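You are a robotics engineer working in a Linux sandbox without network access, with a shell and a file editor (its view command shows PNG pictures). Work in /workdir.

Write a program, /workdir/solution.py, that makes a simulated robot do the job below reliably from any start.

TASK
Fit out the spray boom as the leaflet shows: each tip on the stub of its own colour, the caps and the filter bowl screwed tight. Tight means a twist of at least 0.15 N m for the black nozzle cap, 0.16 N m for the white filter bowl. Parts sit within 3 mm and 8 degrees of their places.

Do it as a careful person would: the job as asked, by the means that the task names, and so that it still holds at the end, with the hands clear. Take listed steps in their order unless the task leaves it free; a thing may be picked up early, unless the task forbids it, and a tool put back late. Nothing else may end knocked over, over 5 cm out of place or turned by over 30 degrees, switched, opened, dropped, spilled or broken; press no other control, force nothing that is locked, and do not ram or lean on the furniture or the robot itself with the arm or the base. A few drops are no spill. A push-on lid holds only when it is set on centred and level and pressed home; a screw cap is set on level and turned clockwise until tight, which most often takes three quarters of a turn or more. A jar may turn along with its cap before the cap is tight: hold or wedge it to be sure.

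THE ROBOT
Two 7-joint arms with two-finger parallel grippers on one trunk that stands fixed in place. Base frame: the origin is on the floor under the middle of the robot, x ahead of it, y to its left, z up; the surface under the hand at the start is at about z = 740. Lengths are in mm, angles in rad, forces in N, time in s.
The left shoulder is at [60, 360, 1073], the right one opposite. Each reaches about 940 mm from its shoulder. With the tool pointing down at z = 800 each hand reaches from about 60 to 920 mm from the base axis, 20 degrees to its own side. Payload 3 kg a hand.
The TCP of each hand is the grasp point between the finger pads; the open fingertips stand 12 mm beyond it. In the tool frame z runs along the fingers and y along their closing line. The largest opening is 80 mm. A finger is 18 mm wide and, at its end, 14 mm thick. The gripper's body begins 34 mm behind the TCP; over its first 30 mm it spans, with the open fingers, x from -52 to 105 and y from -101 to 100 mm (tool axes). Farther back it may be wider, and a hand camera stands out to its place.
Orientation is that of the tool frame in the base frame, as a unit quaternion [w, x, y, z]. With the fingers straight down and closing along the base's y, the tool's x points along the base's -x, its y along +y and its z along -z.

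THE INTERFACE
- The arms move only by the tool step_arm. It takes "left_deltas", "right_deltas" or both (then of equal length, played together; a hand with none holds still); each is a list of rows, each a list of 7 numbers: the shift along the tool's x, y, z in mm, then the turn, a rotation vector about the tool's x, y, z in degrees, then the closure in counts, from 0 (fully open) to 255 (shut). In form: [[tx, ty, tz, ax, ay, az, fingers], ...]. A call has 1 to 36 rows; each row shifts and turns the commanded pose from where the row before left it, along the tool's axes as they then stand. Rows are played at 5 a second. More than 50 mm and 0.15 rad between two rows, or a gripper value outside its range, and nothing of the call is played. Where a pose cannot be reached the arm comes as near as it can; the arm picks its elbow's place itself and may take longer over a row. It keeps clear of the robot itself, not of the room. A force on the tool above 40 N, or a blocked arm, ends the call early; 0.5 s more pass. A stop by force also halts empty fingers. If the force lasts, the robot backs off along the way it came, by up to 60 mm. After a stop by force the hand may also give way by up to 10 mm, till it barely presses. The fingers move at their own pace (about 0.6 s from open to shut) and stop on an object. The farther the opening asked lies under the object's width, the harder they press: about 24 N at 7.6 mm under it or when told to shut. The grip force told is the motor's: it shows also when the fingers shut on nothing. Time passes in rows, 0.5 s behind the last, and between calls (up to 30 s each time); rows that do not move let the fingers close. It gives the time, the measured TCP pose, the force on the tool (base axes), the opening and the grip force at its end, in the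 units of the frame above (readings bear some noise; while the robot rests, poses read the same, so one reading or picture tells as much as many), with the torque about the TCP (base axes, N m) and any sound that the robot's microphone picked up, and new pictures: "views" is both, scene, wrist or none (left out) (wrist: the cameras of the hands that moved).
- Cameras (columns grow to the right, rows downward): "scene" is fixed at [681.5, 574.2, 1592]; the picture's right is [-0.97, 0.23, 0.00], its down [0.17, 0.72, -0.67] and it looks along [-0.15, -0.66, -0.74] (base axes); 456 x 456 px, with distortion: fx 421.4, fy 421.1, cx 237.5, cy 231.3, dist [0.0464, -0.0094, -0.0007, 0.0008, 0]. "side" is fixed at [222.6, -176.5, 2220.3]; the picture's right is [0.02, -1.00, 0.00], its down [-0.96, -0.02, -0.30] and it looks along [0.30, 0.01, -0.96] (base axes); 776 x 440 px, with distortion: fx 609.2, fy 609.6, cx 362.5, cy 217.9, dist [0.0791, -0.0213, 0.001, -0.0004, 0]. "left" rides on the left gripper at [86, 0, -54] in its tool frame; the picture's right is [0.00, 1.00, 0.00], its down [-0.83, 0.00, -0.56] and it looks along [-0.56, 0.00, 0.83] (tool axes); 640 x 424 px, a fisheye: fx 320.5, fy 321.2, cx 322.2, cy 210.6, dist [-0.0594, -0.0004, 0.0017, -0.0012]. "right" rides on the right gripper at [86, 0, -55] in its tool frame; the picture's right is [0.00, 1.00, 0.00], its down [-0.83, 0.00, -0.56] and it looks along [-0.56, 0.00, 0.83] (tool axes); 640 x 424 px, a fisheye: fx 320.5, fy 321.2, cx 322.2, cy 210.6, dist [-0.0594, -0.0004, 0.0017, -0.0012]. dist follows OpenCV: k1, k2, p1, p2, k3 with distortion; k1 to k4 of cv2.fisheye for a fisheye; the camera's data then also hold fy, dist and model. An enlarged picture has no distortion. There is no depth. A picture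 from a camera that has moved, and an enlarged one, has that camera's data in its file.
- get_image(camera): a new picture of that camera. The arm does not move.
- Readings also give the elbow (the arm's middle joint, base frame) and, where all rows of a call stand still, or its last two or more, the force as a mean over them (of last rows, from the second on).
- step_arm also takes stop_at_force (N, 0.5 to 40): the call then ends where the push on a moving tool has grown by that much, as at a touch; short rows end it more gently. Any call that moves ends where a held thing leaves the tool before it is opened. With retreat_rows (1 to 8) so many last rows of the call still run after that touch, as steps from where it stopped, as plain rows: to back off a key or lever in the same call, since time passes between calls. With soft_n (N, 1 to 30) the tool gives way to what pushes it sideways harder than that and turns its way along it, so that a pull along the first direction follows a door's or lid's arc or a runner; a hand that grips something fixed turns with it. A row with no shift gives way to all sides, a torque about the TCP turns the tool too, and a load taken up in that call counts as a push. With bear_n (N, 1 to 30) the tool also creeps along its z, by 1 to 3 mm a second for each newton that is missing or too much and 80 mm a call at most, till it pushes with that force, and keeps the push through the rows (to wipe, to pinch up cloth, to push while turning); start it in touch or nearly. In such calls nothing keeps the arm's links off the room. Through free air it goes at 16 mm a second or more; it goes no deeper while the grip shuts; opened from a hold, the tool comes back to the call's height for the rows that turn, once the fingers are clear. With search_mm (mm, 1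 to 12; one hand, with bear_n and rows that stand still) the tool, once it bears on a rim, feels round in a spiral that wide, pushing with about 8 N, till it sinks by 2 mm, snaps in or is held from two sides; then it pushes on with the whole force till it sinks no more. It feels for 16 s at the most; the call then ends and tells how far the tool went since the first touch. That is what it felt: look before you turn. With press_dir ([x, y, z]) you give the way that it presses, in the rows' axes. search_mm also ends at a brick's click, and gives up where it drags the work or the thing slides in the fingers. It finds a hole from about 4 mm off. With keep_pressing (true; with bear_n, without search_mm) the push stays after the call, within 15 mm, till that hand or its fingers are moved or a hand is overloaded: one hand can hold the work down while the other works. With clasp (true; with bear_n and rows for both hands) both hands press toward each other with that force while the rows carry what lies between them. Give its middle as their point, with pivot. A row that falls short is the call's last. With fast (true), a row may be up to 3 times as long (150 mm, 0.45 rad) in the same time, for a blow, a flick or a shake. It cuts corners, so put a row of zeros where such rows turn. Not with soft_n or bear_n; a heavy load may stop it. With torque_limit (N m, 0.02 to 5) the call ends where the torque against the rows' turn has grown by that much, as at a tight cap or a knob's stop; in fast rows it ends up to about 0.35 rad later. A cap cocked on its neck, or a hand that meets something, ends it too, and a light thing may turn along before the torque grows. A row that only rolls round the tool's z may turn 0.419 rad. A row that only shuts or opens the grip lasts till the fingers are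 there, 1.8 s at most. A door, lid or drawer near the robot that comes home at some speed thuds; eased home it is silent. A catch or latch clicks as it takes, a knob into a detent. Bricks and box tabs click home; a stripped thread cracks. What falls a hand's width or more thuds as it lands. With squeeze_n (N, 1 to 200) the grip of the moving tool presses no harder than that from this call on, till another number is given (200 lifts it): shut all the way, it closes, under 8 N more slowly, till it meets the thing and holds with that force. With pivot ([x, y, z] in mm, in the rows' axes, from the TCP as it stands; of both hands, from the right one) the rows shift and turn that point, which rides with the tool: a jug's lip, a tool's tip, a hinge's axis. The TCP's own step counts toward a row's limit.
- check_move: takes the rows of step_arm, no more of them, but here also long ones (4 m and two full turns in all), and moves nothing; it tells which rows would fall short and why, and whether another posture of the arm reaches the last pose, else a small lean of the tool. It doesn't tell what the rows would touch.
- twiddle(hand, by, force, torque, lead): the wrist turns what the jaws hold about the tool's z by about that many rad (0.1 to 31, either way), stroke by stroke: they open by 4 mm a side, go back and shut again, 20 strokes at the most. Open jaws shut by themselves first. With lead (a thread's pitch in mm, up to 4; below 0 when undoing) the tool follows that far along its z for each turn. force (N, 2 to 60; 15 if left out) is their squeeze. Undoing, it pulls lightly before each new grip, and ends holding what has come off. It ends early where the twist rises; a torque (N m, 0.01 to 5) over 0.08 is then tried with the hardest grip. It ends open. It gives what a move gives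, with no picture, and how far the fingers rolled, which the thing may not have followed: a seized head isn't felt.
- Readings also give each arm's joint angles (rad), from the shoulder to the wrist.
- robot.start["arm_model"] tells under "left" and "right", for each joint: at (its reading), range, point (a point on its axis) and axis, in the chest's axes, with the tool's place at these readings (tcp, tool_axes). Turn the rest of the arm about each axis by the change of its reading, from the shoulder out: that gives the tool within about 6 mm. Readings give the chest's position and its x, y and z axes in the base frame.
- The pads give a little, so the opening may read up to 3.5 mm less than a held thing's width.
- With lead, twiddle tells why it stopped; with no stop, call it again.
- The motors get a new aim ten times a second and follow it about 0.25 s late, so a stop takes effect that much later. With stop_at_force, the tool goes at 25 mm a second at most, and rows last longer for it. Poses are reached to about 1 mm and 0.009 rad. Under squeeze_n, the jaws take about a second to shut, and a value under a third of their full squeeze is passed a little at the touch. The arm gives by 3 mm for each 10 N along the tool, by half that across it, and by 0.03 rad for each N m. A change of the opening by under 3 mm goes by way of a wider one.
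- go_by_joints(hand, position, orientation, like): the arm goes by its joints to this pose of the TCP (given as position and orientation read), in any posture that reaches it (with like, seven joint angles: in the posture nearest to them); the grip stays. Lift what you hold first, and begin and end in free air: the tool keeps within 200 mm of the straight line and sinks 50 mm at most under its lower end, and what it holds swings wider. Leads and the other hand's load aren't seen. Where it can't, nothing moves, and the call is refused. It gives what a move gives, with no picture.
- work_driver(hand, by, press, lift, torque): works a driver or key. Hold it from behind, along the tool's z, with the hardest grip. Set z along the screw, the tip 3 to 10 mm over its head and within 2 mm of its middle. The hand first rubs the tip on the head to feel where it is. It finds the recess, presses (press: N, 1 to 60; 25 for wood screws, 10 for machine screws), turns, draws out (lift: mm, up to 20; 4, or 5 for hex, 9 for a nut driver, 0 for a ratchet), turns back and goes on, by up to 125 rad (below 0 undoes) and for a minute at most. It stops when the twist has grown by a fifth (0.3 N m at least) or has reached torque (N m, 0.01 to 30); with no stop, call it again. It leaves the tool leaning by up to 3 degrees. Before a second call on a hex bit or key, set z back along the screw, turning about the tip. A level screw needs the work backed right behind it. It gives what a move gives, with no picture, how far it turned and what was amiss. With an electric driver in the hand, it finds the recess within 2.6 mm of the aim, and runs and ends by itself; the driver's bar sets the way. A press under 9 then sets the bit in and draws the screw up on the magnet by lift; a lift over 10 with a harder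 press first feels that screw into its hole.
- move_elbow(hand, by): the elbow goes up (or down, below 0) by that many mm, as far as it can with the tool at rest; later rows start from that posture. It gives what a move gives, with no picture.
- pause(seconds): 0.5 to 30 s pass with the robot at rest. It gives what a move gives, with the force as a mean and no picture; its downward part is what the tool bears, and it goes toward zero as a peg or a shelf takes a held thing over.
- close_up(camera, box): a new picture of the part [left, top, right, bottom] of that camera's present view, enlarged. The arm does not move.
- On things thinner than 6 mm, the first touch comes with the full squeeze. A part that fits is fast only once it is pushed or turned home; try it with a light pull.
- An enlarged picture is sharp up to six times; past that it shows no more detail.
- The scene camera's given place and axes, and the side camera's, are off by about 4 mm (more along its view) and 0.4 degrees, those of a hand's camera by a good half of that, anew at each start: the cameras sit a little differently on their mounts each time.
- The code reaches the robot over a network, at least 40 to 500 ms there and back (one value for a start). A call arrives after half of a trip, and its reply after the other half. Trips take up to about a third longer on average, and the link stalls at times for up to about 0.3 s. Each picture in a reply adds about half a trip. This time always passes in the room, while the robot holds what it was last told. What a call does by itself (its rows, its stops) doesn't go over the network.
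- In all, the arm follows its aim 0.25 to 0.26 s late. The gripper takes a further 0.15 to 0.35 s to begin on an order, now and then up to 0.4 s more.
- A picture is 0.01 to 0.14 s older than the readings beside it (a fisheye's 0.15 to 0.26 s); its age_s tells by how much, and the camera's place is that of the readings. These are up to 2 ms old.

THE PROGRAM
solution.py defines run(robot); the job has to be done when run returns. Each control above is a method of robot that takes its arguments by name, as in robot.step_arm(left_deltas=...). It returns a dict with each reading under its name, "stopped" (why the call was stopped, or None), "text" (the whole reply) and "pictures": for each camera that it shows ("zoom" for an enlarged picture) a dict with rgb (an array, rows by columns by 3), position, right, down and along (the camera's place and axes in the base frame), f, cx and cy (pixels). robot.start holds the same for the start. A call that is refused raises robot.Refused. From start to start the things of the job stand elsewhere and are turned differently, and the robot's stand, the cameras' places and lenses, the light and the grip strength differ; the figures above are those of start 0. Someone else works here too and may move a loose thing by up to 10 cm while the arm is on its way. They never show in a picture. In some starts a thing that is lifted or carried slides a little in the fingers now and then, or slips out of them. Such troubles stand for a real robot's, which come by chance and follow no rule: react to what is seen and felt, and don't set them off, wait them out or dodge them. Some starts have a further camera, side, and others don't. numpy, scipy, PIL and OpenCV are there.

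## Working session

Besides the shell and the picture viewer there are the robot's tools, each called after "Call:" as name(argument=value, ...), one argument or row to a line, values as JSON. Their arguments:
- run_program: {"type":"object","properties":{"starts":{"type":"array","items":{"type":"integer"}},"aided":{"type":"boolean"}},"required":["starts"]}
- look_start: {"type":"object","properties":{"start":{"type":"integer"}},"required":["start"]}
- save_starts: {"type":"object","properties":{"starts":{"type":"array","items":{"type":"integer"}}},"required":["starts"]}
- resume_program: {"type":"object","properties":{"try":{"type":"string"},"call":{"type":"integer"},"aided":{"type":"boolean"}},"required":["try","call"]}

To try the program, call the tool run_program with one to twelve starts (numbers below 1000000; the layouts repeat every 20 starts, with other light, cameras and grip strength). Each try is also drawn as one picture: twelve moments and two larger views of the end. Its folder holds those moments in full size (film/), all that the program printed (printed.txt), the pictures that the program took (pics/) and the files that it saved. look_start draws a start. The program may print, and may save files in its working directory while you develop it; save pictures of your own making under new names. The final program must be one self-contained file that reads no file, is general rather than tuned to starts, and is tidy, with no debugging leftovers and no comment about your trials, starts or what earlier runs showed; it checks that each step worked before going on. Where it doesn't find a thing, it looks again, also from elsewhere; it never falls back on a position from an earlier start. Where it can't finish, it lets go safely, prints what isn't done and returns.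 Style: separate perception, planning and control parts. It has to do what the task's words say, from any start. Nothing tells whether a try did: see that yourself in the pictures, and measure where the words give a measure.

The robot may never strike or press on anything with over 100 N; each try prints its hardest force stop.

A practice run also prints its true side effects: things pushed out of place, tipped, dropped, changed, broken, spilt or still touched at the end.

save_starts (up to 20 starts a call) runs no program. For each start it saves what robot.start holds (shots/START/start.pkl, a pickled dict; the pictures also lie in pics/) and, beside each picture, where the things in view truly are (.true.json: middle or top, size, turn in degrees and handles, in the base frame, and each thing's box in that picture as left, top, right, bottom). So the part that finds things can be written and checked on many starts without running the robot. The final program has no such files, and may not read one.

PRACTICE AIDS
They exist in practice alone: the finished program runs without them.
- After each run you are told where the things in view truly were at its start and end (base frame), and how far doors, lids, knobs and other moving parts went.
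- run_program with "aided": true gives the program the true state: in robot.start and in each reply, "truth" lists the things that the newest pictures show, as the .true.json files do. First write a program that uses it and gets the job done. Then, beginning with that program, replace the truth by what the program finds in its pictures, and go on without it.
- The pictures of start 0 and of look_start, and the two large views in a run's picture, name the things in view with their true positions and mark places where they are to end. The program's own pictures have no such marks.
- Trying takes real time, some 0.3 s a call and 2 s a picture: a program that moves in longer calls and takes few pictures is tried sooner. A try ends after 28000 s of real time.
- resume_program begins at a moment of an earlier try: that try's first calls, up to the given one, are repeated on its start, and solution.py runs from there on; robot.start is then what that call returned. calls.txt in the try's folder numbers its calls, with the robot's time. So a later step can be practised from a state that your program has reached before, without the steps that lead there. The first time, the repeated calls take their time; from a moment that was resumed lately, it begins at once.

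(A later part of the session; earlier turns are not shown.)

Call:
run_program(
  starts=[2,6,7,8,10,13,15,17,19],
  aided=true,
)

```text
start 2: the program ran to its end; ended at 879 s after 474 calls; force stops 0; side effects: none; picture: runs/020_start2/film.png
truly, at the start (base frame, mm): white nozzle strainer middle [450.0, 223.0, 753.0], turned -100.0 degrees; brass swirl core middle [638.0, 350.0, 766.0], turned -91.0 degrees; green nozzle tip middle [564.0, -542.0, 748.0], turned 84.0 degrees; white nozzle strainer middle [545.0, 410.0, 753.0], turned 91.0 degrees; brass swirl core middle [637.0, 304.0, 766.0], turned -91.0 degrees; yellow nozzle tip middle [577.0, -244.0, 748.0], turned 127.0 degrees; white nozzle strainer middle [748.0, 442.0, 753.0], turned -114.0 degrees; brass swirl core middle [636.0, 258.0, 766.0], turned -91.0 degrees; red nozzle tip middle [677.0, -396.0, 760.0], turned -92.0 degrees; white nozzle strainer middle [795.0, -172.0, 753.0], turned 153.0 degrees; brass swirl core middle [635.0, 212.0, 766.0], turned -91.0 degrees; blue nozzle tip middle [805.0, -219.0, 748.0], turned -111.0 degrees; orange filter screen middle [777.0, 223.0, 762.0], turned 154.0 degrees; black nozzle cap middle [576.0, -316.0, 751.0], turned 162.0 degrees; black nozzle cap middle [848.0, -350.0, 751.0], turned -87.0 degrees; black nozzle cap middle [540.0, -73.0, 751.0], turned 119.0 degrees
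truly, at the end (base frame, mm): white nozzle strainer middle [650.0, -138.0, 797.0], turned -117.0 degrees; brass swirl core middle [650.0, -225.0, 816.0], turned -61.0 degrees; green nozzle tip middle [650.0, 105.0, 825.0], turned 100.0 degrees; white nozzle strainer middle [650.0, 18.0, 797.0], turned 80.0 degrees; brass swirl core middle [650.0, 105.0, 816.0], turned -108.0 degrees; yellow nozzle tip middle [650.0, 18.0, 825.0], turned 126.0 degrees; white nozzle strainer middle [650.0, 105.0, 797.0], turned -124.0 degrees; brass swirl core middle [650.0, 18.0, 816.0], turned -93.0 degrees; red nozzle tip middle [650.0, -138.0, 825.0], turned -91.0 degrees; white nozzle strainer middle [650.0, -225.0, 797.0], turned -168.0 degrees; brass swirl core middle [650.0, -138.0, 816.0], turned -85.0 degrees; blue nozzle tip middle [650.0, -225.0, 824.0], turned -127.0 degrees; orange filter screen middle [777.0, 223.0, 762.0], turned 154.0 degrees; black nozzle cap middle [650.0, -225.0, 817.0], turned 148.0 degrees; black nozzle cap middle [848.0, -350.0, 751.0], turned -87.0 degrees; black nozzle cap middle [540.0, -73.0, 751.0], turned 119.0 degrees
133 Trouble: the strainer cannot be put in as it is held
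474 Trouble: no hand gets to where it could see
474 Trouble: no hand gets to where it could see
474 Trouble: no hand gets to where it could see
474 Trouble: no hand gets to where it could see
474 Trouble: no hand gets to where it could see
474 Trouble: no hand gets to where it could see
474 Trouble: no hand gets to where it could see
474 Trouble: no hand gets to where it could see
474 Trouble: no hand gets to where it could see
474 Trouble: no hand gets to where it could see
474 Trouble: no hand gets to where it could see
474 Trouble: no hand gets to where it could see
474 Trouble: no hand gets to where it could see
474 Stopped: too many things went wrong
474 The hands are not put away: there is no free way for the right hand
474 Not done: cap on the green socket
474 Not done: cap on the yellow socket
474 Not done: cap on the red socket
474 Not done: cap on the blue socket
474 Not done: screen on the filter socket
474 Not done: bowl on the filter socket
end 474 calls 98 pics 879 s 1152 real

start 6: the program ran to its end; ended at 1540 s after 695 calls; force stops 0; side effects: none; picture: runs/020_start6/film.png
truly, at the start (base frame, mm): white nozzle strainer middle [507.0, -16.0, 753.0], turned -39.0 degrees; brass swirl core middle [670.0, 288.0, 766.0], turned -93.0 degrees; green nozzle tip middle [626.0, -634.0, 748.0], turned -13.0 degrees; white nozzle strainer middle [741.0, 1.0, 753.0], turned 131.0 degrees; brass swirl core middle [668.0, 242.0, 766.0], turned -93.0 degrees; yellow nozzle tip middle [697.0, -445.0, 748.0], turned -123.0 degrees; white nozzle strainer middle [695.0, 74.0, 753.0], turned 24.0 degrees; brass swirl core middle [665.0, 196.0, 766.0], turned -93.0 degrees; red nozzle tip middle [575.0, -650.0, 748.0], turned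 -4.0 degrees; white nozzle strainer middle [521.0, 250.0, 753.0], turned 55.0 degrees; brass swirl core middle [663.0, 150.0, 766.0], turned -93.0 degrees; blue nozzle tip middle [794.0, -198.0, 748.0], turned 137.0 degrees; orange filter screen middle [772.0, -63.0, 762.0], turned -34.0 degrees; black nozzle cap middle [935.0, -476.0, 751.0], turned 18.0 degrees; black nozzle cap middle [807.0, -253.0, 751.0], turned 77.0 degrees; black nozzle cap middle [585.0, -233.0, 751.0], turned -96.0 degrees
truly, at the end (base frame, mm): white nozzle strainer middle [650.0, -325.0, 797.0], turned -56.0 degrees; brass swirl core middle [650.0, 5.0, 816.0], turned -97.0 degrees; green nozzle tip middle [650.0, 5.0, 824.0], turned 77.0 degrees; white nozzle strainer middle [650.0, -238.0, 797.0], turned 146.0 degrees; brass swirl core middle [650.0, -82.0, 816.0], turned -92.0 degrees; yellow nozzle tip middle [650.0, -82.0, 824.0], turned -108.0 degrees; white nozzle strainer middle [650.0, -82.0, 797.0], turned 34.0 degrees; brass swirl core middle [650.0, -238.0, 816.0], turned -108.0 degrees; red nozzle tip middle [650.0, -237.0, 824.0], turned 11.0 degrees; white nozzle strainer middle [650.0, 5.0, 797.0], turned 57.0 degrees; brass swirl core middle [650.0, -324.0, 816.0], turned -123.0 degrees; blue nozzle tip middle [650.0, -324.0, 824.0], turned 120.0 degrees; orange filter screen middle [650.0, -160.0, 814.0], turned -19.0 degrees; black nozzle cap middle [650.0, -238.0, 817.0], turned -87.0 degrees; black nozzle cap middle [650.0, 5.0, 817.0], turned 62.0 degrees; black nozzle cap middle [650.0, -82.0, 817.0], turned -100.0 degrees
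192 Trouble: the strainer cannot be put in as it is held
262 The core does not sit right on the green socket
500 Trouble: the cap has left the fingers
695 The boom is fitted out
end 695 calls 132 pics 1540 s 1918 real

start 7: the program ran to its end; ended at 1630 s after 713 calls; force stops 0; side effects: none; picture: runs/020_start7/film.png
truly, at the start (base frame, mm): white nozzle strainer middle [508.0, 161.0, 753.0], turned -165.0 degrees; brass swirl core middle [652.0, 354.0, 766.0], turned -90.0 degrees; green nozzle tip middle [546.0, -420.0, 748.0], turned -2.0 degrees; white nozzle strainer middle [828.0, 287.0, 753.0], turned -97.0 degrees; brass swirl core middle [652.0, 308.0, 766.0], turned -90.0 degrees; yellow nozzle tip middle [559.0, -319.0, 748.0], turned 92.0 degrees; white nozzle strainer middle [785.0, 315.0, 753.0], turned 134.0 degrees; brass swirl core middle [652.0, 262.0, 766.0], turned -90.0 degrees; red nozzle tip middle [682.0, -520.0, 748.0], turned 83.0 degrees; white nozzle strainer middle [422.0, 69.0, 753.0], turned -87.0 degrees; brass swirl core middle [652.0, 216.0, 766.0], turned -90.0 degrees; blue nozzle tip middle [664.0, -434.0, 748.0], turned -83.0 degrees; orange filter screen middle [811.0, -174.0, 762.0], turned 150.0 degrees; black nozzle cap middle [788.0, -533.0, 751.0], turned -150.0 degrees; black nozzle cap middle [747.0, -192.0, 751.0], turned -57.0 degrees; black nozzle cap middle [883.0, -455.0, 751.0], turned -116.0 degrees
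truly, at the end (base frame, mm): white nozzle strainer middle [650.0, -138.0, 797.0], turned -169.0 degrees; brass swirl core middle [650.0, -225.0, 816.0], turned -131.0 degrees; green nozzle tip middle [650.0, 105.0, 824.0], turned 14.0 degrees; white nozzle strainer middle [650.0, 18.0, 797.0], turned -123.0 degrees; brass swirl core middle [650.0, 105.0, 816.0], turned -108.0 degrees; yellow nozzle tip middle [651.0, 19.0, 824.0], turned 106.0 degrees; white nozzle strainer middle [650.0, 105.0, 797.0], turned 124.0 degrees; brass swirl core middle [650.0, 18.0, 816.0], turned -89.0 degrees; red nozzle tip middle [650.0, -139.0, 824.0], turned 45.0 degrees; white nozzle strainer middle [650.0, -225.0, 797.0], turned -100.0 degrees; brass swirl core middle [650.0, -138.0, 816.0], turned -89.0 degrees; blue nozzle tip middle [650.0, -225.0, 824.0], turned -83.0 degrees; orange filter screen middle [650.0, -60.0, 814.0], turned 166.0 degrees; black nozzle cap middle [650.0, -225.0, 817.0], turned -149.0 degrees; black nozzle cap middle [650.0, 18.0, 817.0], turned -72.0 degrees; black nozzle cap middle [650.0, 105.0, 817.0], turned -116.0 degrees
233 Trouble: the core cannot be put in as it is held
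713 The boom is fitted out
end 713 calls 127 pics 1630 s 1987 real

start 8: the program ran to its end; ended at 15 s after 10 calls; force stops 0; side effects: none; picture: runs/020_start8/film.png
truly, at the start (base frame, mm): white nozzle strainer middle [566.0, 30.0, 753.0], turned 112.0 degrees; brass swirl core middle [680.0, 121.0, 766.0], turned -81.0 degrees; green nozzle tip middle [584.0, -456.0, 748.0], turned -96.0 degrees; white nozzle strainer middle [469.0, 62.0, 753.0], turned -10.0 degrees; brass swirl core middle [687.0, 75.0, 766.0], turned -81.0 degrees; yellow nozzle tip middle [792.0, -694.0, 748.0], turned -66.0 degrees; white nozzle strainer middle [671.0, -249.0, 753.0], turned -55.0 degrees; brass swirl core middle [694.0, 30.0, 766.0], turned -81.0 degrees; red nozzle tip middle [621.0, -594.0, 760.0], turned 160.0 degrees; white nozzle strainer middle [495.0, -275.0, 753.0], turned -16.0 degrees; brass swirl core middle [701.0, -16.0, 766.0], turned -81.0 degrees; blue nozzle tip middle [483.0, -568.0, 748.0], turned -102.0 degrees; orange filter screen middle [448.0, -87.0, 762.0], turned 89.0 degrees; black nozzle cap middle [731.0, -656.0, 751.0], turned 29.0 degrees; black nozzle cap middle [768.0, -543.0, 751.0], turned 70.0 degrees; black nozzle cap middle [470.0, -504.0, 751.0], turned -54.0 degrees
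truly, at the end (base frame, mm): white nozzle strainer middle [566.0, 30.0, 753.0], turned 112.0 degrees; brass swirl core middle [680.0, 121.0, 766.0], turned -81.0 degrees; green nozzle tip middle [584.0, -456.0, 748.0], turned -96.0 degrees; white nozzle strainer middle [469.0, 62.0, 753.0], turned -10.0 degrees; brass swirl core middle [687.0, 75.0, 766.0], turned -81.0 degrees; yellow nozzle tip middle [792.0, -694.0, 748.0], turned -66.0 degrees; white nozzle strainer middle [671.0, -249.0, 753.0], turned -55.0 degrees; brass swirl core middle [694.0, 30.0, 766.0], turned -81.0 degrees; red nozzle tip middle [621.0, -594.0, 760.0], turned 160.0 degrees; white nozzle strainer middle [495.0, -275.0, 753.0], turned -16.0 degrees; brass swirl core middle [701.0, -16.0, 766.0], turned -81.0 degrees; blue nozzle tip middle [483.0, -568.0, 748.0], turned -102.0 degrees; orange filter screen middle [448.0, -87.0, 762.0], turned 89.0 degrees; black nozzle cap middle [731.0, -656.0, 751.0], turned 29.0 degrees; black nozzle cap middle [768.0, -543.0, 751.0], turned 70.0 degrees; black nozzle cap middle [470.0, -504.0, 751.0], turned -54.0 degrees
9 Stopped: the left hand did not get where it should: the arm fell short
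10 Not done: strainer on the green socket
10 Not done: strainer on the yellow socket
10 Not done: strainer on the red socket
10 Not done: strainer on the blue socket
10 Not done: core on the green socket
10 Not done: core on the yellow socket
10 Not done: core on the red socket
10 Not done: core on the blue socket
10 Not done: green tip on the green socket
10 Not done: yellow tip on the yellow socket
10 Not done: red tip on the red socket
10 Not done: blue tip on the blue socket
10 Not done: cap on the green socket
10 Not done: cap on the yellow socket
10 Not done: cap on the red socket
10 Not done: cap on the blue socket
10 Not done: screen on the filter socket
10 Not done: bowl on the filter socket
end 10 calls 6 pics 15 s 22 real

start 10: the program ran to its end; ended at 1850 s after 699 calls; force stops 0; side effects: none; picture: runs/020_start10/film.png
truly, at the start (base frame, mm): white nozzle strainer middle [915.0, -228.0, 753.0], turned 4.0 degrees; brass swirl core middle [780.0, 207.0, 766.0], turned -112.0 degrees; green nozzle tip middle [779.0, -523.0, 748.0], turned 81.0 degrees; white nozzle strainer middle [613.0, 259.0, 753.0], turned 168.0 degrees; brass swirl core middle [762.0, 164.0, 766.0], turned -112.0 degrees; yellow nozzle tip middle [690.0, -713.0, 748.0], turned 131.0 degrees; white nozzle strainer middle [599.0, 78.0, 753.0], turned 66.0 degrees; brass swirl core middle [744.0, 122.0, 766.0], turned -112.0 degrees; red nozzle tip middle [620.0, -542.0, 748.0], turned -179.0 degrees; white nozzle strainer middle [831.0, -79.0, 753.0], turned -165.0 degrees; brass swirl core middle [727.0, 79.0, 766.0], turned -112.0 degrees; blue nozzle tip middle [608.0, -630.0, 748.0], turned 173.0 degrees; orange filter screen middle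 [786.0, -141.0, 762.0], turned -169.0 degrees; black nozzle cap middle [774.0, -590.0, 751.0], turned -138.0 degrees; black nozzle cap middle [792.0, -369.0, 751.0], turned 39.0 degrees; black nozzle cap middle [786.0, -659.0, 751.0], turned 25.0 degrees
truly, at the end (base frame, mm): white nozzle strainer middle [700.0, -375.0, 797.0], turned 34.0 degrees; brass swirl core middle [700.0, -44.0, 816.0], turned -130.0 degrees; green nozzle tip middle [700.0, -44.0, 824.0], turned 95.0 degrees; white nozzle strainer middle [700.0, -45.0, 797.0], turned 146.0 degrees; brass swirl core middle [700.0, -374.0, 816.0], turned -102.0 degrees; yellow nozzle tip middle [700.0, -132.0, 824.0], turned 145.0 degrees; white nozzle strainer middle [700.0, -132.0, 797.0], turned 72.0 degrees; brass swirl core middle [700.0, -132.0, 816.0], turned -127.0 degrees; red nozzle tip middle [700.0, -288.0, 824.0], turned -179.0 degrees; white nozzle strainer middle [700.0, -288.0, 797.0], turned -169.0 degrees; brass swirl core middle [700.0, -288.0, 816.0], turned -127.0 degrees; blue nozzle tip middle [701.0, -374.0, 824.0], turned -172.0 degrees; orange filter screen middle [700.0, -209.0, 814.0], turned 160.0 degrees; black nozzle cap middle [700.0, -288.0, 817.0], turned -153.0 degrees; black nozzle cap middle [700.0, -132.0, 817.0], turned 70.0 degrees; black nozzle cap middle [700.0, -375.0, 817.0], turned 18.0 degrees
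201 Trouble: the strainer cannot be put in as it is held
290 The core does not sit right on the yellow socket
297 Trouble: the core cannot be put in as it is held
560 The cap is not where it was
699 The boom is fitted out
end 699 calls 135 pics 1850 s 2128 real

start 13: the program ran to its end; ended at 1903 s after 1031 calls; force stops 0; side effects: none; picture: runs/020_start13/film.png
truly, at the start (base frame, mm): white nozzle strainer middle [694.0, 439.0, 753.0], turned -98.0 degrees; brass swirl core middle [703.0, 366.0, 766.0], turned -82.0 degrees; green nozzle tip middle [600.0, -371.0, 748.0], turned 104.0 degrees; white nozzle strainer middle [846.0, -72.0, 753.0], turned 52.0 degrees; brass swirl core middle [710.0, 321.0, 766.0], turned -82.0 degrees; yellow nozzle tip middle [582.0, -461.0, 748.0], turned 91.0 degrees; white nozzle strainer middle [797.0, 161.0, 753.0], turned -11.0 degrees; brass swirl core middle [716.0, 275.0, 766.0], turned -82.0 degrees; red nozzle tip middle [888.0, -436.0, 748.0], turned -27.0 degrees; white nozzle strainer middle [640.0, 289.0, 753.0], turned 127.0 degrees; brass swirl core middle [723.0, 230.0, 766.0], turned -82.0 degrees; blue nozzle tip middle [753.0, -117.0, 748.0], turned 119.0 degrees; orange filter screen middle [756.0, -3.0, 762.0], turned 135.0 degrees; black nozzle cap middle [819.0, -369.0, 751.0], turned -60.0 degrees; black nozzle cap middle [495.0, -480.0, 751.0], turned 80.0 degrees; black nozzle cap middle [657.0, -548.0, 751.0], turned 107.0 degrees
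truly, at the end (base frame, mm): white nozzle strainer middle [700.0, 105.0, 797.0], turned -101.0 degrees; brass swirl core middle [700.0, 105.0, 816.0], turned -81.0 degrees; green nozzle tip middle [701.0, 105.0, 825.0], turned 120.0 degrees; white nozzle strainer middle [700.0, -225.0, 797.0], turned 55.0 degrees; brass swirl core middle [700.0, 19.0, 816.0], turned -97.0 degrees; yellow nozzle tip middle [700.0, 18.0, 824.0], turned 106.0 degrees; white nozzle strainer middle [700.0, 18.0, 797.0], turned -29.0 degrees; brass swirl core middle [700.0, -138.0, 816.0], turned -114.0 degrees; red nozzle tip middle [700.0, -137.0, 824.0], turned -27.0 degrees; white nozzle strainer middle [700.0, -138.0, 797.0], turned 87.0 degrees; brass swirl core middle [700.0, -225.0, 816.0], turned -107.0 degrees; blue nozzle tip middle [700.0, -225.0, 824.0], turned 83.0 degrees; orange filter screen middle [756.0, -3.0, 762.0], turned 135.0 degrees; black nozzle cap middle [700.0, -138.0, 817.0], turned -72.0 degrees; black nozzle cap middle [700.0, 18.0, 817.0], turned 54.0 degrees; black nozzle cap middle [700.0, -225.0, 817.0], turned 139.0 degrees
135 Trouble: the strainer cannot be put in as it is held
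345 The core does not sit right on the blue socket
373 The core does not sit right on the blue socket
722 The cap catches on the green socket
732 Trouble: the left hand did not get where it should: the arm fell short
735 The cap is not where it was
738 Trouble: there is no way to take the cap
742 The cap is not where it was
748 The cap is not where it was
751 Looking for: cap
811 The cap is not where it was
814 Looking for: cap
850 Trouble: the right hand did not get where it should: the arm fell short
850 Looking for: cap
851 Trouble: the right hand did not get where it should: the arm fell short
851 Looking for: cap
910 The cap is not where it was
913 Looking for: cap
971 The cap is not where it was
974 Looking for: cap
1030 Trouble: no hand gets to where it could see
1030 Trouble: no hand gets to where it could see
1030 Trouble: no hand gets to where it could see
1030 Trouble: no hand gets to where it could see
1030 Trouble: no hand gets to where it could see
1030 Trouble: no hand gets to where it could see
1030 Trouble: no hand gets to where it could see
1030 Trouble: no hand gets to where it could see
1030 Trouble: no hand gets to where it could see
1030 Stopped: too many things went wrong
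1031 Not done: cap on the green socket
1031 Not done: screen on the filter socket
1031 Not done: bowl on the filter socket
end 1031 calls 229 pics 1903 s 2458 real

start 15: the program ran to its end; ended at 814 s after 567 calls; force stops 0; side effects: none; picture: runs/020_start15/film.png
truly, at the start (base frame, mm): white nozzle strainer middle [640.0, 475.0, 753.0], turned -140.0 degrees; brass swirl core middle [504.0, 405.0, 766.0], turned -117.0 degrees; green nozzle tip middle [590.0, -251.0, 748.0], turned -19.0 degrees; white nozzle strainer middle [776.0, 420.0, 753.0], turned -43.0 degrees; brass swirl core middle [483.0, 364.0, 766.0], turned -117.0 degrees; yellow nozzle tip middle [674.0, 75.0, 748.0], turned -138.0 degrees; white nozzle strainer middle [718.0, 244.0, 753.0], turned 42.0 degrees; brass swirl core middle [463.0, 323.0, 766.0], turned -117.0 degrees; red nozzle tip middle [625.0, -422.0, 748.0], turned 25.0 degrees; white nozzle strainer middle [728.0, 166.0, 753.0], turned 102.0 degrees; brass swirl core middle [442.0, 282.0, 766.0], turned -117.0 degrees; blue nozzle tip middle [498.0, -156.0, 748.0], turned 101.0 degrees; orange filter screen middle [791.0, 334.0, 762.0], turned -144.0 degrees; black nozzle cap middle [662.0, -179.0, 751.0], turned -78.0 degrees; black nozzle cap middle [810.0, -117.0, 751.0], turned 116.0 degrees; black nozzle cap middle [510.0, 63.0, 751.0], turned 62.0 degrees
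truly, at the end (base frame, mm): white nozzle strainer middle [600.0, 205.0, 797.0], turned -140.0 degrees; brass swirl core middle [599.0, 206.0, 818.0], turned -120.0 degrees; green nozzle tip middle [590.0, -251.0, 748.0], turned -19.0 degrees; white nozzle strainer middle [600.0, 118.0, 797.0], turned -57.0 degrees; brass swirl core middle [600.0, -125.0, 816.0], turned -108.0 degrees; yellow nozzle tip middle [417.0, -136.0, 748.0], turned 2.0 degrees; white nozzle strainer middle [600.0, -38.0, 797.0], turned 34.0 degrees; brass swirl core middle [600.0, 118.0, 816.0], turned -140.0 degrees; red nozzle tip middle [600.0, -39.0, 825.0], turned 40.0 degrees; white nozzle strainer middle [600.0, -125.0, 797.0], turned 101.0 degrees; brass swirl core middle [600.0, -38.0, 816.0], turned -118.0 degrees; blue nozzle tip middle [600.0, -125.0, 825.0], turned 101.0 degrees; orange filter screen middle [791.0, 334.0, 762.0], turned -144.0 degrees; black nozzle cap middle [662.0, -179.0, 751.0], turned -78.0 degrees; black nozzle cap middle [810.0, -117.0, 751.0], turned 116.0 degrees; black nozzle cap middle [510.0, 63.0, 751.0], turned 62.0 degrees
247 The core is not where it was
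274 The core does not sit right on the yellow socket
302 The core does not sit right on the yellow socket
313 Trouble: the core cannot be put in as it is held
470 Trouble: no hand gets to where it could see
478 Trouble: no hand gets to where it could see
486 Trouble: no hand gets to where it could see
494 Trouble: no hand gets to where it could see
502 Trouble: no hand gets to where it could see
510 Trouble: no hand gets to where it could see
518 Trouble: no hand gets to where it could see
526 Trouble: no hand gets to where it could see
534 Trouble: no hand gets to where it could see
542 Trouble: no hand gets to where it could see
550 Trouble: no hand gets to where it could see
558 Trouble: no hand gets to where it could see
566 Trouble: no hand gets to where it could see
566 Stopped: too many things went wrong
567 Not done: green tip on the green socket
567 Not done: yellow tip on the yellow socket
567 Not done: cap on the green socket
567 Not done: cap on the yellow socket
567 Not done: cap on the red socket
567 Not done: cap on the blue socket
567 Not done: screen on the filter socket
567 Not done: bowl on the filter socket
end 567 calls 101 pics 814 s 1082 real

start 17: the program ran to its end; ended at 1083 s after 592 calls; force stops 0; side effects: none; picture: runs/020_start17/film.png
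truly, at the start (base frame, mm): white nozzle strainer middle [740.0, 238.0, 753.0], turned 22.0 degrees; brass swirl core middle [488.0, 290.0, 766.0], turned -97.0 degrees; green nozzle tip middle [564.0, -562.0, 748.0], turned -147.0 degrees; white nozzle strainer middle [495.0, 61.0, 753.0], turned 53.0 degrees; brass swirl core middle [483.0, 244.0, 766.0], turned -97.0 degrees; yellow nozzle tip middle [575.0, -173.0, 756.0], turned -177.0 degrees; white nozzle strainer middle [630.0, 245.0, 753.0], turned 127.0 degrees; brass swirl core middle [478.0, 199.0, 766.0], turned -97.0 degrees; red nozzle tip middle [483.0, -499.0, 748.0], turned 106.0 degrees; white nozzle strainer middle [685.0, -54.0, 753.0], turned -83.0 degrees; brass swirl core middle [472.0, 153.0, 766.0], turned -97.0 degrees; blue nozzle tip middle [724.0, -457.0, 748.0], turned 46.0 degrees; orange filter screen middle [644.0, 432.0, 762.0], turned -54.0 degrees; black nozzle cap middle [669.0, -274.0, 751.0], turned 129.0 degrees; black nozzle cap middle [759.0, -85.0, 751.0], turned -115.0 degrees; black nozzle cap middle [656.0, -160.0, 751.0], turned 35.0 degrees
truly, at the end (base frame, mm): white nozzle strainer middle [600.0, 18.0, 797.0], turned 11.0 degrees; brass swirl core middle [600.0, 106.0, 816.0], turned -97.0 degrees; green nozzle tip middle [600.0, 106.0, 825.0], turned -59.0 degrees; white nozzle strainer middle [600.0, -138.0, 797.0], turned 79.0 degrees; brass swirl core middle [600.0, 19.0, 816.0], turned -95.0 degrees; yellow nozzle tip middle [600.0, 18.0, 825.0], turned -162.0 degrees; white nozzle strainer middle [600.0, 105.0, 797.0], turned 101.0 degrees; brass swirl core middle [600.0, -138.0, 816.0], turned -97.0 degrees; red nozzle tip middle [600.0, -138.0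, 825.0], turned 105.0 degrees; white nozzle strainer middle [600.0, -225.0, 797.0], turned -86.0 degrees; brass swirl core middle [600.0, -225.0, 816.0], turned -86.0 degrees; blue nozzle tip middle [600.0, -225.0, 824.0], turned 46.0 degrees; orange filter screen middle [644.0, 432.0, 762.0], turned -54.0 degrees; black nozzle cap middle [600.0, -225.0, 817.0], turned 111.0 degrees; black nozzle cap middle [759.0, -85.0, 751.0], turned -115.0 degrees; black nozzle cap middle [656.0, -160.0, 751.0], turned 35.0 degrees
159 Trouble: the fingers did not get hold of the strainer
162 The strainer is not where it was
165 Looking for: strainer
402 Trouble: the core cannot be put in as it is held
592 Trouble: there is no free way for the right hand
592 Trouble: no hand gets to where it could see
592 Trouble: no hand gets to where it could see
592 Trouble: no hand gets to where it could see
592 Trouble: no hand gets to where it could see
592 Trouble: no hand gets to where it could see
592 Trouble: no hand gets to where it could see
592 Trouble: no hand gets to where it could see
592 Trouble: no hand gets to where it could see
592 Trouble: no hand gets to where it could see
592 Trouble: no hand gets to where it could see
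592 Trouble: no hand gets to where it could see
592 Trouble: no hand gets to where it could see
592 Stopped: too many things went wrong
592 The hands are not put away: there is no free way for the right hand
592 Not done: cap on the green socket
592 Not done: cap on the yellow socket
592 Not done: cap on the red socket
592 Not done: cap on the blue socket
592 Not done: screen on the filter socket
592 Not done: bowl on the filter socket
end 592 calls 124 pics 1083 s 1671 real

start 19: the program ran to its end; ended at 1527 s after 672 calls; force stops 0; side effects: none; picture: runs/020_start19/film.png
truly, at the start (base frame, mm): white nozzle strainer middle [759.0, 357.0, 753.0], turned -25.0 degrees; brass swirl core middle [612.0, 334.0, 766.0], turned -90.0 degrees; green nozzle tip middle [694.0, -263.0, 760.0], turned 81.0 degrees; white nozzle strainer middle [841.0, 157.0, 753.0], turned -16.0 degrees; brass swirl core middle [612.0, 288.0, 766.0], turned -90.0 degrees; yellow nozzle tip middle [526.0, -257.0, 748.0], turned -143.0 degrees; white nozzle strainer middle [542.0, 344.0, 753.0], turned -83.0 degrees; brass swirl core middle [612.0, 242.0, 766.0], turned -90.0 degrees; red nozzle tip middle [490.0, -494.0, 748.0], turned 19.0 degrees; white nozzle strainer middle [540.0, 250.0, 753.0], turned -112.0 degrees; brass swirl core middle [612.0, 196.0, 766.0], turned -90.0 degrees; blue nozzle tip middle [813.0, -315.0, 748.0], turned -165.0 degrees; orange filter screen middle [821.0, 201.0, 762.0], turned -160.0 degrees; black nozzle cap middle [473.0, -565.0, 751.0], turned 128.0 degrees; black nozzle cap middle [558.0, -560.0, 751.0], turned -123.0 degrees; black nozzle cap middle [725.0, -123.0, 751.0], turned -45.0 degrees
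truly, at the end (base frame, mm): white nozzle strainer middle [600.0, -138.0, 797.0], turned -32.0 degrees; brass swirl core middle [600.0, 105.0, 816.0], turned -93.0 degrees; green nozzle tip middle [600.0, 105.0, 824.0], turned 81.0 degrees; white nozzle strainer middle [600.0, -225.0, 797.0], turned 6.0 degrees; brass swirl core middle [600.0, 18.0, 816.0], turned -107.0 degrees; yellow nozzle tip middle [601.0, 18.0, 824.0], turned -128.0 degrees; white nozzle strainer middle [600.0, 105.0, 797.0], turned -101.0 degrees; brass swirl core middle [600.0, -138.0, 816.0], turned -67.0 degrees; red nozzle tip middle [601.0, -138.0, 824.0], turned 17.0 degrees; white nozzle strainer middle [600.0, 18.0, 797.0], turned -99.0 degrees; brass swirl core middle [600.0, -225.0, 816.0], turned -91.0 degrees; blue nozzle tip middle [600.0, -225.0, 824.0], turned -166.0 degrees; orange filter screen middle [600.0, -60.0, 814.0], turned -175.0 degrees; black nozzle cap middle [600.0, -138.0, 817.0], turned 145.0 degrees; black nozzle cap middle [600.0, -225.0, 817.0], turned -48.0 degrees; black nozzle cap middle [600.0, 105.0, 817.0], turned -30.0 degrees
250 The core does not sit right on the green socket
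360 The blue tip catches on the blue socket
570 The cap is not where it was
672 The boom is fitted out
end 672 calls 127 pics 1527 s 1840 real
```

```bash
cd /workdir; python3 dev/summ.py runs/020_start{2,6,7,10,19} | uniq -c | cut -c1-190 | sed 's/^ *1 //'
```

```text
== runs/020_start2 [ 474 p 98    879s  1152r] e calib 0.72 sight min 0.67 err 0.8 held min 0.59 err 2.1 fitted min 0.71 err 1.1
   tw 7.3T 1.0F | str -32.7..-32.3 cor -6.6..-5.7 tip -0.6..0.5 cap[-5.4]
     133 ## Trouble: the strainer cannot be put in as it is held
     204 held score 0.65 shift [ 2.45 -0.43 -0.9 ] turn 0.0 ERR [ 2.11 -0.33 -1.5 ] tilt 0
     13      474 ## Trouble: no hand gets to where it could see
     474 ## Stopped: too many things went wrong
     474 ## The hands are not put away: there is no free way for the right hand
     474 ## Not done: cap on the green socket
     474 ## Not done: cap on the yellow socket
     474 ## Not done: cap on the red socket
     474 ## Not done: cap on the blue socket
     474 ## Not done: screen on the filter socket
     474 ## Not done: bowl on the filter socket
== runs/020_start6 [ 695 p132   1540s  1918r] e calib 0.99 sight min 0.65 err 1.0 held min 0.58 err 1.6 fitted min 0.17 err 0.9
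   tw 7.6T 0.0T 6.8T 1.0F 6.8T 0.4T 7.5T 1.0F 6.4T 0.0T | str -32.8..-32.1 cor -6.3..-2.4 tip -0.9..-0.1 cap[-5.9,-10.6,-5.4,-9.3,-5.3,-9.3,-5.2,-9.4] scr -10.2..-10.2 bowl[-7.2,-11.
     192 ## Trouble: the strainer cannot be put in as it is held
     262 fitted core green rise -2.4 score 0.54 ERR [-0.01  0.36  2.66] tilt 15
     262 ## The core does not sit right on the green socket
     500 stop step_arm stopped in row 4 (right hand): the held thing left the tool; the commanded pose is now the measured one [[-0.2, -0.2, 0.9], [0.5, 0.7, -
     500 ## Trouble: the cap has left the fingers
     695 ## The boom is fitted out
== runs/020_start7 [ 713 p127   1630s  1987r] e calib 0.86 sight min 0.50 err 0.9 held min 0.58 err 0.9 fitted min 0.64 err 1.3
   tw 0.2T 1.0F 7.3T 1.0F 7.5T 1.0F 6.9T 1.0F 6.0T 0.0T | str -33.4..-32.6 cor -6.2..-5.6 tip -0.6..0.2 cap[-5.9,-9.0,-8.7,-5.9,-8.4,-6.2,-8.8,-5.9,-10.1] scr -9.7..-9.7 bowl[-6.9,-1
     233 ## Trouble: the core cannot be put in as it is held
     421 plan right RELAY pick [ 676.  -516.4  757.2] yaw -34 tilt -29 op 33 place [482.2 -85.6 760.2] yaw 0 tilt 52
     713 ## The boom is fitted out
== runs/020_start10 [ 699 p135   1850s  2128r] e calib 0.90 sight min 0.60 err 1.5 held min 0.53 err 1.3 fitted min 0.23 err 1.3
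   tw 6.8T 0.0T 9.5T 1.0F 6.8T 0.0T 6.4T 1.0F 7.1T 1.0T 6.8T 0.0T | str -32.9..-32.1 cor -6.6..-4.3 tip -0.9..1.0 cap[-5.6,-8.4,-5.2,-9.0,-9.5,-5.3,-7.3,-8.6,-5.6,-10.1] scr -9.9..-9
     201 ## Trouble: the strainer cannot be put in as it is held
     290 ## The core does not sit right on the yellow socket
     297 ## Trouble: the core cannot be put in as it is held
     560 ## The cap is not where it was
     601 fitted cap blue rise -7.3 score 0.60 ERR [0.06 0.38 2.52] tilt 0
     699 ## The boom is fitted out
== runs/020_start19 [ 672 p127   1527s  1840r] e calib 0.85 sight min 0.68 err 0.9 held min 0.57 err 0.9 fitted min 0.22 err 1.2
   tw 7.1T 1.0F 6.8T 1.0F 7.0T 0.0T 7.0T 1.0F 6.1T 0.0T | str -32.7..-32.2 cor -7.1..-3.4 tip 0.2..0.8 cap[-5.4,-8.5,-5.7,-9.9,-5.6,-8.3,-5.3,-8.7] scr -10.3..-10.3 bowl[-7.5,-11.8]
     244 fitted core green rise -7.0 score 0.26 ERR [ 0.02  1.21 -2.87] tilt 17
     250 ## The core does not sit right on the green socket
     360 ## The blue tip catches on the blue socket
     570 ## The cap is not where it was
     672 ## The boom is fitted out
```

```bash
cd /workdir; s(){ echo "--- $1"; awk -v a=$2 -v b=$3 '{n=substr($0,2,4)+0; if(n>=a&&n<=b) print}' runs/$1/log.txt | sed 's/ p *[0-9]* *\([0-9]*s\) *[0-9]*r\]/ \1]/; s/the force on the tool changed by as much as was asked.*\[\[/TOUCH [[/; s/the twist at the wrist rose to the torque asked for/TORQUE/' | uniq | cut -c1-200; }; declare -f s > dev/s.sh; s 020_start2 120 145; s 020_start2 460 474 | head -12;  s 020_start17 580 592 | head -12; s 020_start8 0 10 | head -4; cat runs/020_start8/calls.txt | cut -c1-250; s 020_start15 440 480
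```

```text
--- 020_start2
[ 123 196s] sight True right strainer [ 795.07 -171.81  753.  ] lean 0 dir 0 score 0.78 ERR [0.07 0.19 0.  ] tilt 0 known 18
[ 124 196s]   plan right direct pick [ 795.1 -171.8  769.9] yaw 0 tilt 0 op 28 place [ 650.2 -224.9  830.3] yaw 0 tilt 0
[ 131 213s]   picked op 13.1 grip [-0.43  0.   29.4 ] pitch -0.1 elbow [ 365.5 -284.6 1165.8]
[ 133 216s]   held score 0.68 shift [ 0.28 -0.09  0.36] turn 0.0 ERR [-0.14 -0.43  0.15] tilt 0
[ 133 216s] ## Trouble: the strainer cannot be put in as it is held
[ 136 225s]   let go at [459.44  86.52 740.15] lean 0.1 F [-0.2 -0.3  0.8] op 13.2
[ 141 232s]   looked around [459.44  86.52 740.15] known 18
[ 145 240s] sight True right strainer [459.47  86.33 753.  ] lean 0 dir 0 score 0.72 ERR [0.47 0.33 0.  ] tilt 0 known 18
--- 020_start2
[ 461 755s]   fitted cap blue rise -5.4 score 0.73 ERR [0.24 0.13 0.63] tilt 0
[ 467 820s]   twist right 12 0.22 (12.008, False) [ 650.1 -224.4  827.1] yaw 44 tilt 0 None
[ 473 870s]    stop twiddle TORQUE [[0.3, -0.7, 0.2], [-0.1, -0.1, -0.6]]
[ 473 870s]   twist right 12 0.22 (7.278, True) [ 650.4 -224.9  827.4] yaw -47 tilt 0 TORQUE
[ 474 879s]   twist right 1 0.28 (0.995, False) [ 650.1 -225.1  827.7] yaw -104 tilt -0 None
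[ 474 879s] ## Trouble: no hand gets to where it could see
[ 474 879s] ## Stopped: too many things went wrong
[ 474 879s] ## The hands are not put away: there is no free way for the right hand
[ 474 879s] ## Not done: cap on the green socket
[ 474 879s] ## Not done: cap on the yellow socket
[ 474 879s] ## Not done: cap on the red socket
--- 020_start17
[ 585 1006s]   twist right 12 0.22 (12.008, False) [ 600.  -224.8  828.2] yaw 46 tilt 1 None
[ 591 1076s]    stop twiddle TORQUE [[-0.8, 0.0, -0.5], [0.2, 0.0, 0.0]]
[ 591 1076s]   twist right 12 0.22 (7.994, True) [ 600.2 -225.   826.9] yaw -54 tilt -0 TORQUE
[ 592 1083s]   twist right 1 0.28 (0.995, False) [ 599.9 -224.7  827.3] yaw -112 tilt 0 None
[ 592 1083s] ## Trouble: there is no free way for the right hand
[ 592 1083s] ## Trouble: no hand gets to where it could see
[ 592 1083s] ## Stopped: too many things went wrong
[ 592 1083s] ## The hands are not put away: there is no free way for the right hand
[ 592 1083s] ## Not done: cap on the green socket
[ 592 1083s] ## Not done: cap on the yellow socket
[ 592 1083s] ## Not done: cap on the red socket
--- 020_start8
[   9 12s] ## Stopped: the left hand did not get where it should: the arm fell short
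[  10 15s] ## Not done: strainer on the green socket
[  10 15s] ## Not done: strainer on the yellow socket
1 1.8 s step_arm
2 3.8 s step_arm
3 4.2 s close_up
4 4.9 s close_up
5 5.7 s get_image
6 6.4 s close_up
7 7.1 s close_up
8 7.9 s get_image
9 11.8 s step_arm
10 14.8 s step_arm
--- 020_start15
[ 441 723s] sight True left yellow tip [674.49  75.44 748.59] lean 121 dir 159 score 0.88 ERR [0.49 0.44 0.59] tilt 121 known 16
[ 442 723s]   plan left RELAY pick [675.8  75.  756.2] yaw -201 tilt -14 op 23 place [ 412.3 -130.1  757.3] yaw -60 tilt -34
[ 452 747s]   picked op 18.2 grip [6.58 0.   1.53] pitch 134.9 elbow [ 385.3  378.2 1094.3]
[ 454 753s]   held score 0.82 shift [ 0.25  0.15 -0.03] turn 0.0 ERR [ 0.18  0.63 -0.28] tilt 101
[ 456 759s]   let go at [ 411.21 -126.08  750.87] lean 100.1 F [-0.2 -0.8  1.1] op 18.2
[ 459 762s]    short left hand would fall short: row 3, 4 (row 3: joint 1 at its end (1 is at the shoulder); short by 50.0 mm and 0.332 rad; another posture of the arm reaches the last pose)
[ 462 766s]   looked around [ 411.21 -126.08  750.87] known 16
[ 463 766s]    short left hand would fall short: row 2, 3 (row 2: joint 1 at its end (1 is at the shoulder); short by 129.0 mm and 0.471 rad; another posture of the arm reaches the last pose)
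[ 464 766s]    short left hand would fall short: row 2, 3, 4 (row 2: joint 1 at its end (1 is at the shoulder); short by 35.0 mm and 0.192 rad; another posture of the arm reaches the last pose)
[ 465 766s]    short left hand would fall short: row 2, 3 (row 2: joint 1 at its end (1 is at the shoulder); short by 133.0 mm and 0.227 rad; another posture of the arm reaches the last pose)
[ 466 766s]    short left hand would fall short: row 2, 3, 4 (row 2: joint 1 at its end (1 is at the shoulder); short by 38.0 mm and 0.279 rad; another posture of the arm reaches the last pose)
[ 467 766s]    short left hand would fall short: row 2, 3 (row 2: joint 1 at its end (1 is at the shoulder); short by 137.0 mm and 0.017 rad; another posture of the arm reaches the last pose)
[ 468 766s]    short left hand would fall short: row 2, 3 (row 2: joint 1 at its end (1 is at the shoulder); short by 60.0 mm and 0.262 rad; another posture of the arm reaches the last pose)
[ 469 766s]    short left hand would fall short: row 2, 3, 4, 5 (row 2: joint 1 at its end (1 is at the shoulder); short by 11.0 mm and 0.105 rad; another posture of the arm reaches the last pose)
[ 470 766s]    short left hand would fall short: row 2, 3 (row 2: joint 1 at its end (1 is at the shoulder); short by 139.0 mm and 0.279 rad; another posture of the arm reaches the last pose)
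[ 470 766s] ## Trouble: no hand gets to where it could see
[ 471 766s]    short left hand would fall short: row 2, 3 (row 2: joint 1 at its end (1 is at the shoulder); short by 129.0 mm and 0.471 rad; another posture of the arm reaches the last pose)
[ 472 766s]    short left hand would fall short: row 2, 3, 4 (row 2: joint 1 at its end (1 is at the shoulder); short by 35.0 mm and 0.192 rad; another posture of the arm reaches the last pose)
[ 473 766s]    short left hand would fall short: row 2, 3 (row 2: joint 1 at its end (1 is at the shoulder); short by 133.0 mm and 0.227 rad; another posture of the arm reaches the last pose)
[ 474 766s]    short left hand would fall short: row 2, 3, 4 (row 2: joint 1 at its end (1 is at the shoulder); short by 38.0 mm and 0.279 rad; another posture of the arm reaches the last pose)
[ 475 766s]    short left hand would fall short: row 2, 3 (row 2: joint 1 at its end (1 is at the shoulder); short by 137.0 mm and 0.017 rad; another posture of the arm reaches the last pose)
[ 476 766s]    short left hand would fall short: row 2, 3 (row 2: joint 1 at its end (1 is at the shoulder); short by 60.0 mm and 0.262 rad; another posture of the arm reaches the last pose)
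[ 477 766s]    short left hand would fall short: row 2, 3, 4, 5 (row 2: joint 1 at its end (1 is at the shoulder); short by 11.0 mm and 0.105 rad; another posture of the arm reaches the last pose)
[ 478 766s]    short left hand would fall short: row 2, 3 (row 2: joint 1 at its end (1 is at the shoulder); short by 139.0 mm and 0.279 rad; another posture of the arm reaches the last pose)
[ 478 766s] ## Trouble: no hand gets to where it could see
[ 479 766s]    short left hand would fall short: row 2, 3 (row 2: joint 1 at its end (1 is at the shoulder); short by 129.0 mm and 0.471 rad; another posture of the arm reaches the last pose)
[ 480 766s]    short left hand would fall short: row 2, 3, 4 (row 2: joint 1 at its end (1 is at the shoulder); short by 35.0 mm and 0.192 rad; another posture of the arm reaches the last pose)
```

```bash
cd /workdir; . dev/s.sh; s 020_start13 700 760 | grep -v ' short ' | head -40;  s 020_start17 145 240 | grep -v '^.\{10,16\}      ' | head -24; s 020_start7 495 560 | grep -v 'sight\|plan\|picked' | head -20
```

```text
--- 020_start13
[ 702 1379s] sight True right cap [ 884.03 -334.93  751.  ] lean 0 dir 0 score 0.74  known 6
[ 703 1379s]   plan right direct pick [ 882.6 -334.9  762.5] yaw 0 tilt -24 op 45 place [698.8 104.7 831.4] yaw 15 tilt -24
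[ 714 1396s]   picked op 31.7 grip [ 7.48 -0.   21.52] pitch 24.0 elbow [ 379.5 -344.4 1138.5]
[ 716 1401s]   held score 0.65 shift [-1.97 -0.75  1.79] turn 0.0 
[ 722 1410s]    stop step_arm stopped in row 11 (right hand): TOUCH [[0.3, 0.5, 0.3], [-0.6, 0.6, -0.5]]
[ 722 1410s] ## The cap catches on the green socket
[ 725 1413s]   held score 0.60 shift [ 0.59  0.15 -0.6 ] turn 3.5 
[ 727 1418s]    stop step_arm stopped in row 13 (right hand): TOUCH [[-0.4, -0.9, 0.0], [0.5, -0.5, 0.4]]
[ 727 1418s]   let go at [699.7  105.36 811.64] lean 0.2 F [ 0.5 -0.5  0.4] op 31.7
[ 732 1431s] ## Trouble: the left hand did not get where it should: the arm fell short
[ 735 1434s] ## The cap is not where it was
[ 738 1438s]   looked around [746.56 205.92 767.6 ] known 4
[ 738 1438s] sight False left cap [746.56 205.92 767.6 ] lean 90 dir 106 score 0.51  known 4
[ 738 1438s] ## Trouble: there is no way to take the cap
[ 742 1448s] ## The cap is not where it was
[ 745 1452s]   looked around [ 583.66 -445.31  755.6 ] known 3
[ 745 1452s] sight False right cap [ 583.66 -445.31  755.6 ] lean 90 dir -100 score 0.51  known 3
[ 748 1457s] ## The cap is not where it was
[ 751 1462s]   looked around [ 752.5 -562.3  755.6] known 2
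[ 751 1462s] sight False right cap [ 752.5 -562.3  755.6] lean 90 dir -136 score 0.50  known 2
[ 751 1462s] ## Looking for: cap
--- 020_start17
[ 146 222s] sight True right strainer [494.99  60.63 753.  ] lean 0 dir 0 score 0.75 ERR [-0.01 -0.37  0.  ] tilt 0 known 17
[ 147 222s]   plan right direct pick [495.   60.6 769.9] yaw 15 tilt 0 op 28 place [ 599.9 -137.7  830.5] yaw 15 tilt 0
[ 159 244s] ## Trouble: the fingers did not get hold of the strainer
[ 162 247s] ## The strainer is not where it was
[ 165 251s]   looked around [494.99  60.63 753.  ] known 16
[ 165 251s] sight False right strainer [494.99  60.63 753.  ] lean 0 dir 0 score 0.75  known 16
[ 165 251s] ## Looking for: strainer
[ 221 321s] survey wall -626.0 leaf (array([872.88, -26.74, 744.  ]), array([ 1.  , -0.01,  0.  ]), np.float64(213.99854973699962)) boards [[508.0, 217.0, 84.0, 98.0, 59.0, 0.0, 760.0], [576.0, -406.0
[ 226 356s] sight True left strainer [630.06 245.28 753.  ] lean 0 dir 0 score 0.76 ERR [0.06 0.28 0.  ] tilt 0 known 17
[ 227 356s]   plan left direct pick [630.1 245.3 769.9] yaw 0 tilt 0 op 28 place [600.2 105.2 830.1] yaw -15 tilt 0
[ 234 371s]   picked op 13.2 grip [ 0.34 -0.   30.2 ] pitch -0.0 elbow [ 297.2  350.4 1295.6]
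[ 236 374s]   held score 0.58 shift [ 0.34 -0.04  0.41] turn 0.0 ERR [ 0.43 -0.28  0.91] tilt 1
--- 020_start7
[ 501 892s]   twist right 12 0.22 (12.008, False) [ 649.9 -136.8  828.2] yaw 53 tilt 0 None
[ 504 894s]   fitted cap red rise -9.0 score 0.71 
[ 514 921s]    stop twiddle TORQUE [[-0.7, -0.2, -0.2], [0.0, 0.2, 0.0]]
[ 514 921s]   twist right 12 0.22 (0.209, True) [ 650.4 -137.7  826.9] yaw 9 tilt -0 TORQUE
[ 515 929s]   twist right 1 0.28 (0.995, False) [ 650.5 -138.5  827.1] yaw -48 tilt -0 None
[ 518 932s]   fitted cap red rise -8.7 score 0.65 
[ 518 932s] ## Fitted: cap on the red socket
[ 534 958s]   held score 0.61 shift [0.09 0.08 0.14] turn 0.0 ERR [ 0.03  0.08 -0.36] tilt 0
[ 541 968s]    stop step_arm stopped in row 13 (right hand): TOUCH [[0.4, -0.2, 0.1], [-0.6, -0.1, -0.1]]
[ 541 968s]   let go at [ 649.83 -224.8   810.34] lean 0.0 F [-0.6 -0.1 -0.1] op 31.6
[ 546 973s]   fitted cap blue rise -5.9 score 0.70 ERR [0.01 0.19 0.24] tilt 0
[ 551 1034s]   twist right 12 0.22 (12.008, False) [ 650.1 -224.6  827.5] yaw 45 tilt -0 None
[ 557 1083s]    stop twiddle TORQUE [[-0.3, 0.2, -0.2], [-0.5, 0.2, -0.1]]
[ 557 1083s]   twist right 12 0.22 (7.261, True) [ 649.6 -224.9  825.9] yaw 11 tilt 0 TORQUE
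[ 558 1091s]   twist right 1 0.28 (0.995, False) [ 649.6 -224.5  826. ] yaw -46 tilt 0 None
```

```bash
cd /workdir; . dev/s.sh; s 020_start7 470 501 | tail -7; s 020_start10 575 615 | grep -v 'sight\|plan\|picked'; s 020_start13 727 735; sed -n '726,736p' runs/020_start13/calls.txt; s 020_start17 221 262 | grep 'strainer' | head -12; sed -n '146,160p' runs/020_start17/calls.txt | tr '\n' ';'; ls runs/020_start17/pics | sed -n '1,400p' | grep png | tr '\n' ' ' | cut -c1-300
```

```text
[ 476 746s]   picked op 30.8 grip [ 0.53  0.   19.7 ] pitch 0.0 elbow [ 348.8 -367.  1230.5]
[ 478 749s]   held score 0.66 shift [ 0.06 -0.16  0.09] turn 0.0 
[ 480 754s]    stop step_arm stopped in row 12 (right hand): TOUCH [[-0.3, -0.1, 0.4], [0.5, -0.5, -0.5]]
[ 480 754s]   let go at [ 650.19 -137.8   810.59] lean 0.1 F [ 0.5 -0.5 -0.5] op 30.8
[ 485 759s]   fitted cap red rise -5.9 score 0.73 
[ 491 822s]   twist right 12 0.22 (12.008, False) [ 649.9 -138.3  827. ] yaw 53 tilt -0 None
[ 501 892s]   twist right 12 0.22 (12.008, False) [ 649.9 -136.8  828.2] yaw 53 tilt 0 None
--- 020_start10
[ 576 1262s]   held score 0.67 shift [ 0.17 -0.04  0.31] turn 0.0 ERR [0.8  0.08 0.41] tilt 0
[ 580 1270s]    stop step_arm stopped in row 12 (right hand): TOUCH [[0.1, -0.2, 0.5], [0.6, -0.2, 0.0]]
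[ 580 1270s]   let go at [ 700.15 -374.88  810.91] lean 0.2 F [ 0.6 -0.2  0. ] op 31.8
[ 585 1276s]   fitted cap blue rise -5.3 score 0.69 ERR [0.06 0.38 0.55] tilt 0
[ 590 1337s]   twist right 12 0.22 (12.008, False) [ 699.7 -374.9  826.5] yaw 30 tilt -0 None
[ 597 1388s]    stop twiddle TORQUE [[0.1, 0.0, -0.1], [-0.9, 0.6, -0.3]]
[ 597 1388s]   twist right 12 0.22 (6.824, True) [ 700.  -374.7  825.2] yaw 9 tilt -0 TORQUE
[ 598 1401s]    stop twiddle TORQUE [[0.2, -0.3, 0.0], [-0.1, 0.0, 0.1]]
[ 598 1401s]   twist right 1 0.28 (0.017, True) [ 700.1 -374.8  825.4] yaw 9 tilt -0 TORQUE
[ 601 1404s]   fitted cap blue rise -7.3 score 0.60 ERR [0.06 0.38 2.52] tilt 0
[ 606 1463s]    stop twiddle TORQUE [[0.8, 0.3, -0.3], [-0.1, -0.1, -0.1]]
[ 606 1463s]   twist right 12 0.22 (6.37, True) [ 700.4 -374.4  832.8] yaw 54 tilt -0 TORQUE
[ 607 1480s]   twist right 1 0.28 (0.995, False) [ 700.6 -374.2  832.7] yaw -8 tilt -0 None
[ 610 1483s]   fitted cap blue rise -8.6 score 0.60 ERR [0.06 0.38 1.16] tilt 0
[ 610 1483s] ## Fitted: cap on the blue socket
--- 020_start13
[ 727 1418s]    stop step_arm stopped in row 13 (right hand): TOUCH [[-0.4, -0.9, 0.0], [0.5, -0.5, 0.4]]
[ 727 1418s]   let go at [699.7  105.36 811.64] lean 0.2 F [ 0.5 -0.5  0.4] op 31.7
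[ 732 1431s] ## Trouble: the left hand did not get where it should: the arm fell short
[ 735 1434s] ## The cap is not where it was
726 1414.8 s step_arm
727 1418.2 s step_arm
728 1419.8 s step_arm
729 1421.2 s step_arm
730 1427.1 s step_arm
731 1427.3 s check_move
732 1431.3 s step_arm
733 1432.1 s check_move
734 1434.4 s step_arm
735 1434.5 s close_up
736 1435.7 s check_move
[ 221 321s]      strainer [739.2 238.4 753. ] 0 0.91
[ 221 321s]      strainer [629.4 245.5 753. ] 0 0.75
[ 221 321s]      strainer [425.5  83.1 746.4] 83 0.51
[ 226 356s] sight True left strainer [630.06 245.28 753.  ] lean 0 dir 0 score 0.76 ERR [0.06 0.28 0.  ] tilt 0 known 17
[ 248 388s]   fitted strainer green rise -32.5 score 0.86 ERR [ 0.15  0.2  -0.53] tilt 0
[ 248 388s] ## Fitted: strainer on the green socket
[ 252 392s] sight True left strainer [739.78 238.13 753.  ] lean 0 dir 0 score 0.76 ERR [-0.22  0.13  0.  ] tilt 0 known 18
146 222.9 s close_up;147 227.6 s check_move;148 228.8 s step_arm;149 230.7 s step_arm;150 233.3 s step_arm;151 234.4 s step_arm;152 235.4 s step_arm;153 236.5 s step_arm;154 237.5 s step_arm;155 238.6 s step_arm;156 239.6 s step_arm;157 241.5 s step_arm;158 242.7 s step_arm;159 244.2 s step_arm;160 244.8 s check_move;000_left.png 000_right.png 000_scene.png 000_side.png 003_zoom.png 004_zoom.png 005_right.png 006_zoom.png 007_zoom.png 008_left.png 014_zoom.png 017_zoom.png 021_zoom.png 024_zoom.png 028_zoom.png 031_zoom.png 035_zoom.png 038_zoom.png 042_zoom.png 047_zoom.png 050_zoom.png 054_zoom.png 057_zoom.pn
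```

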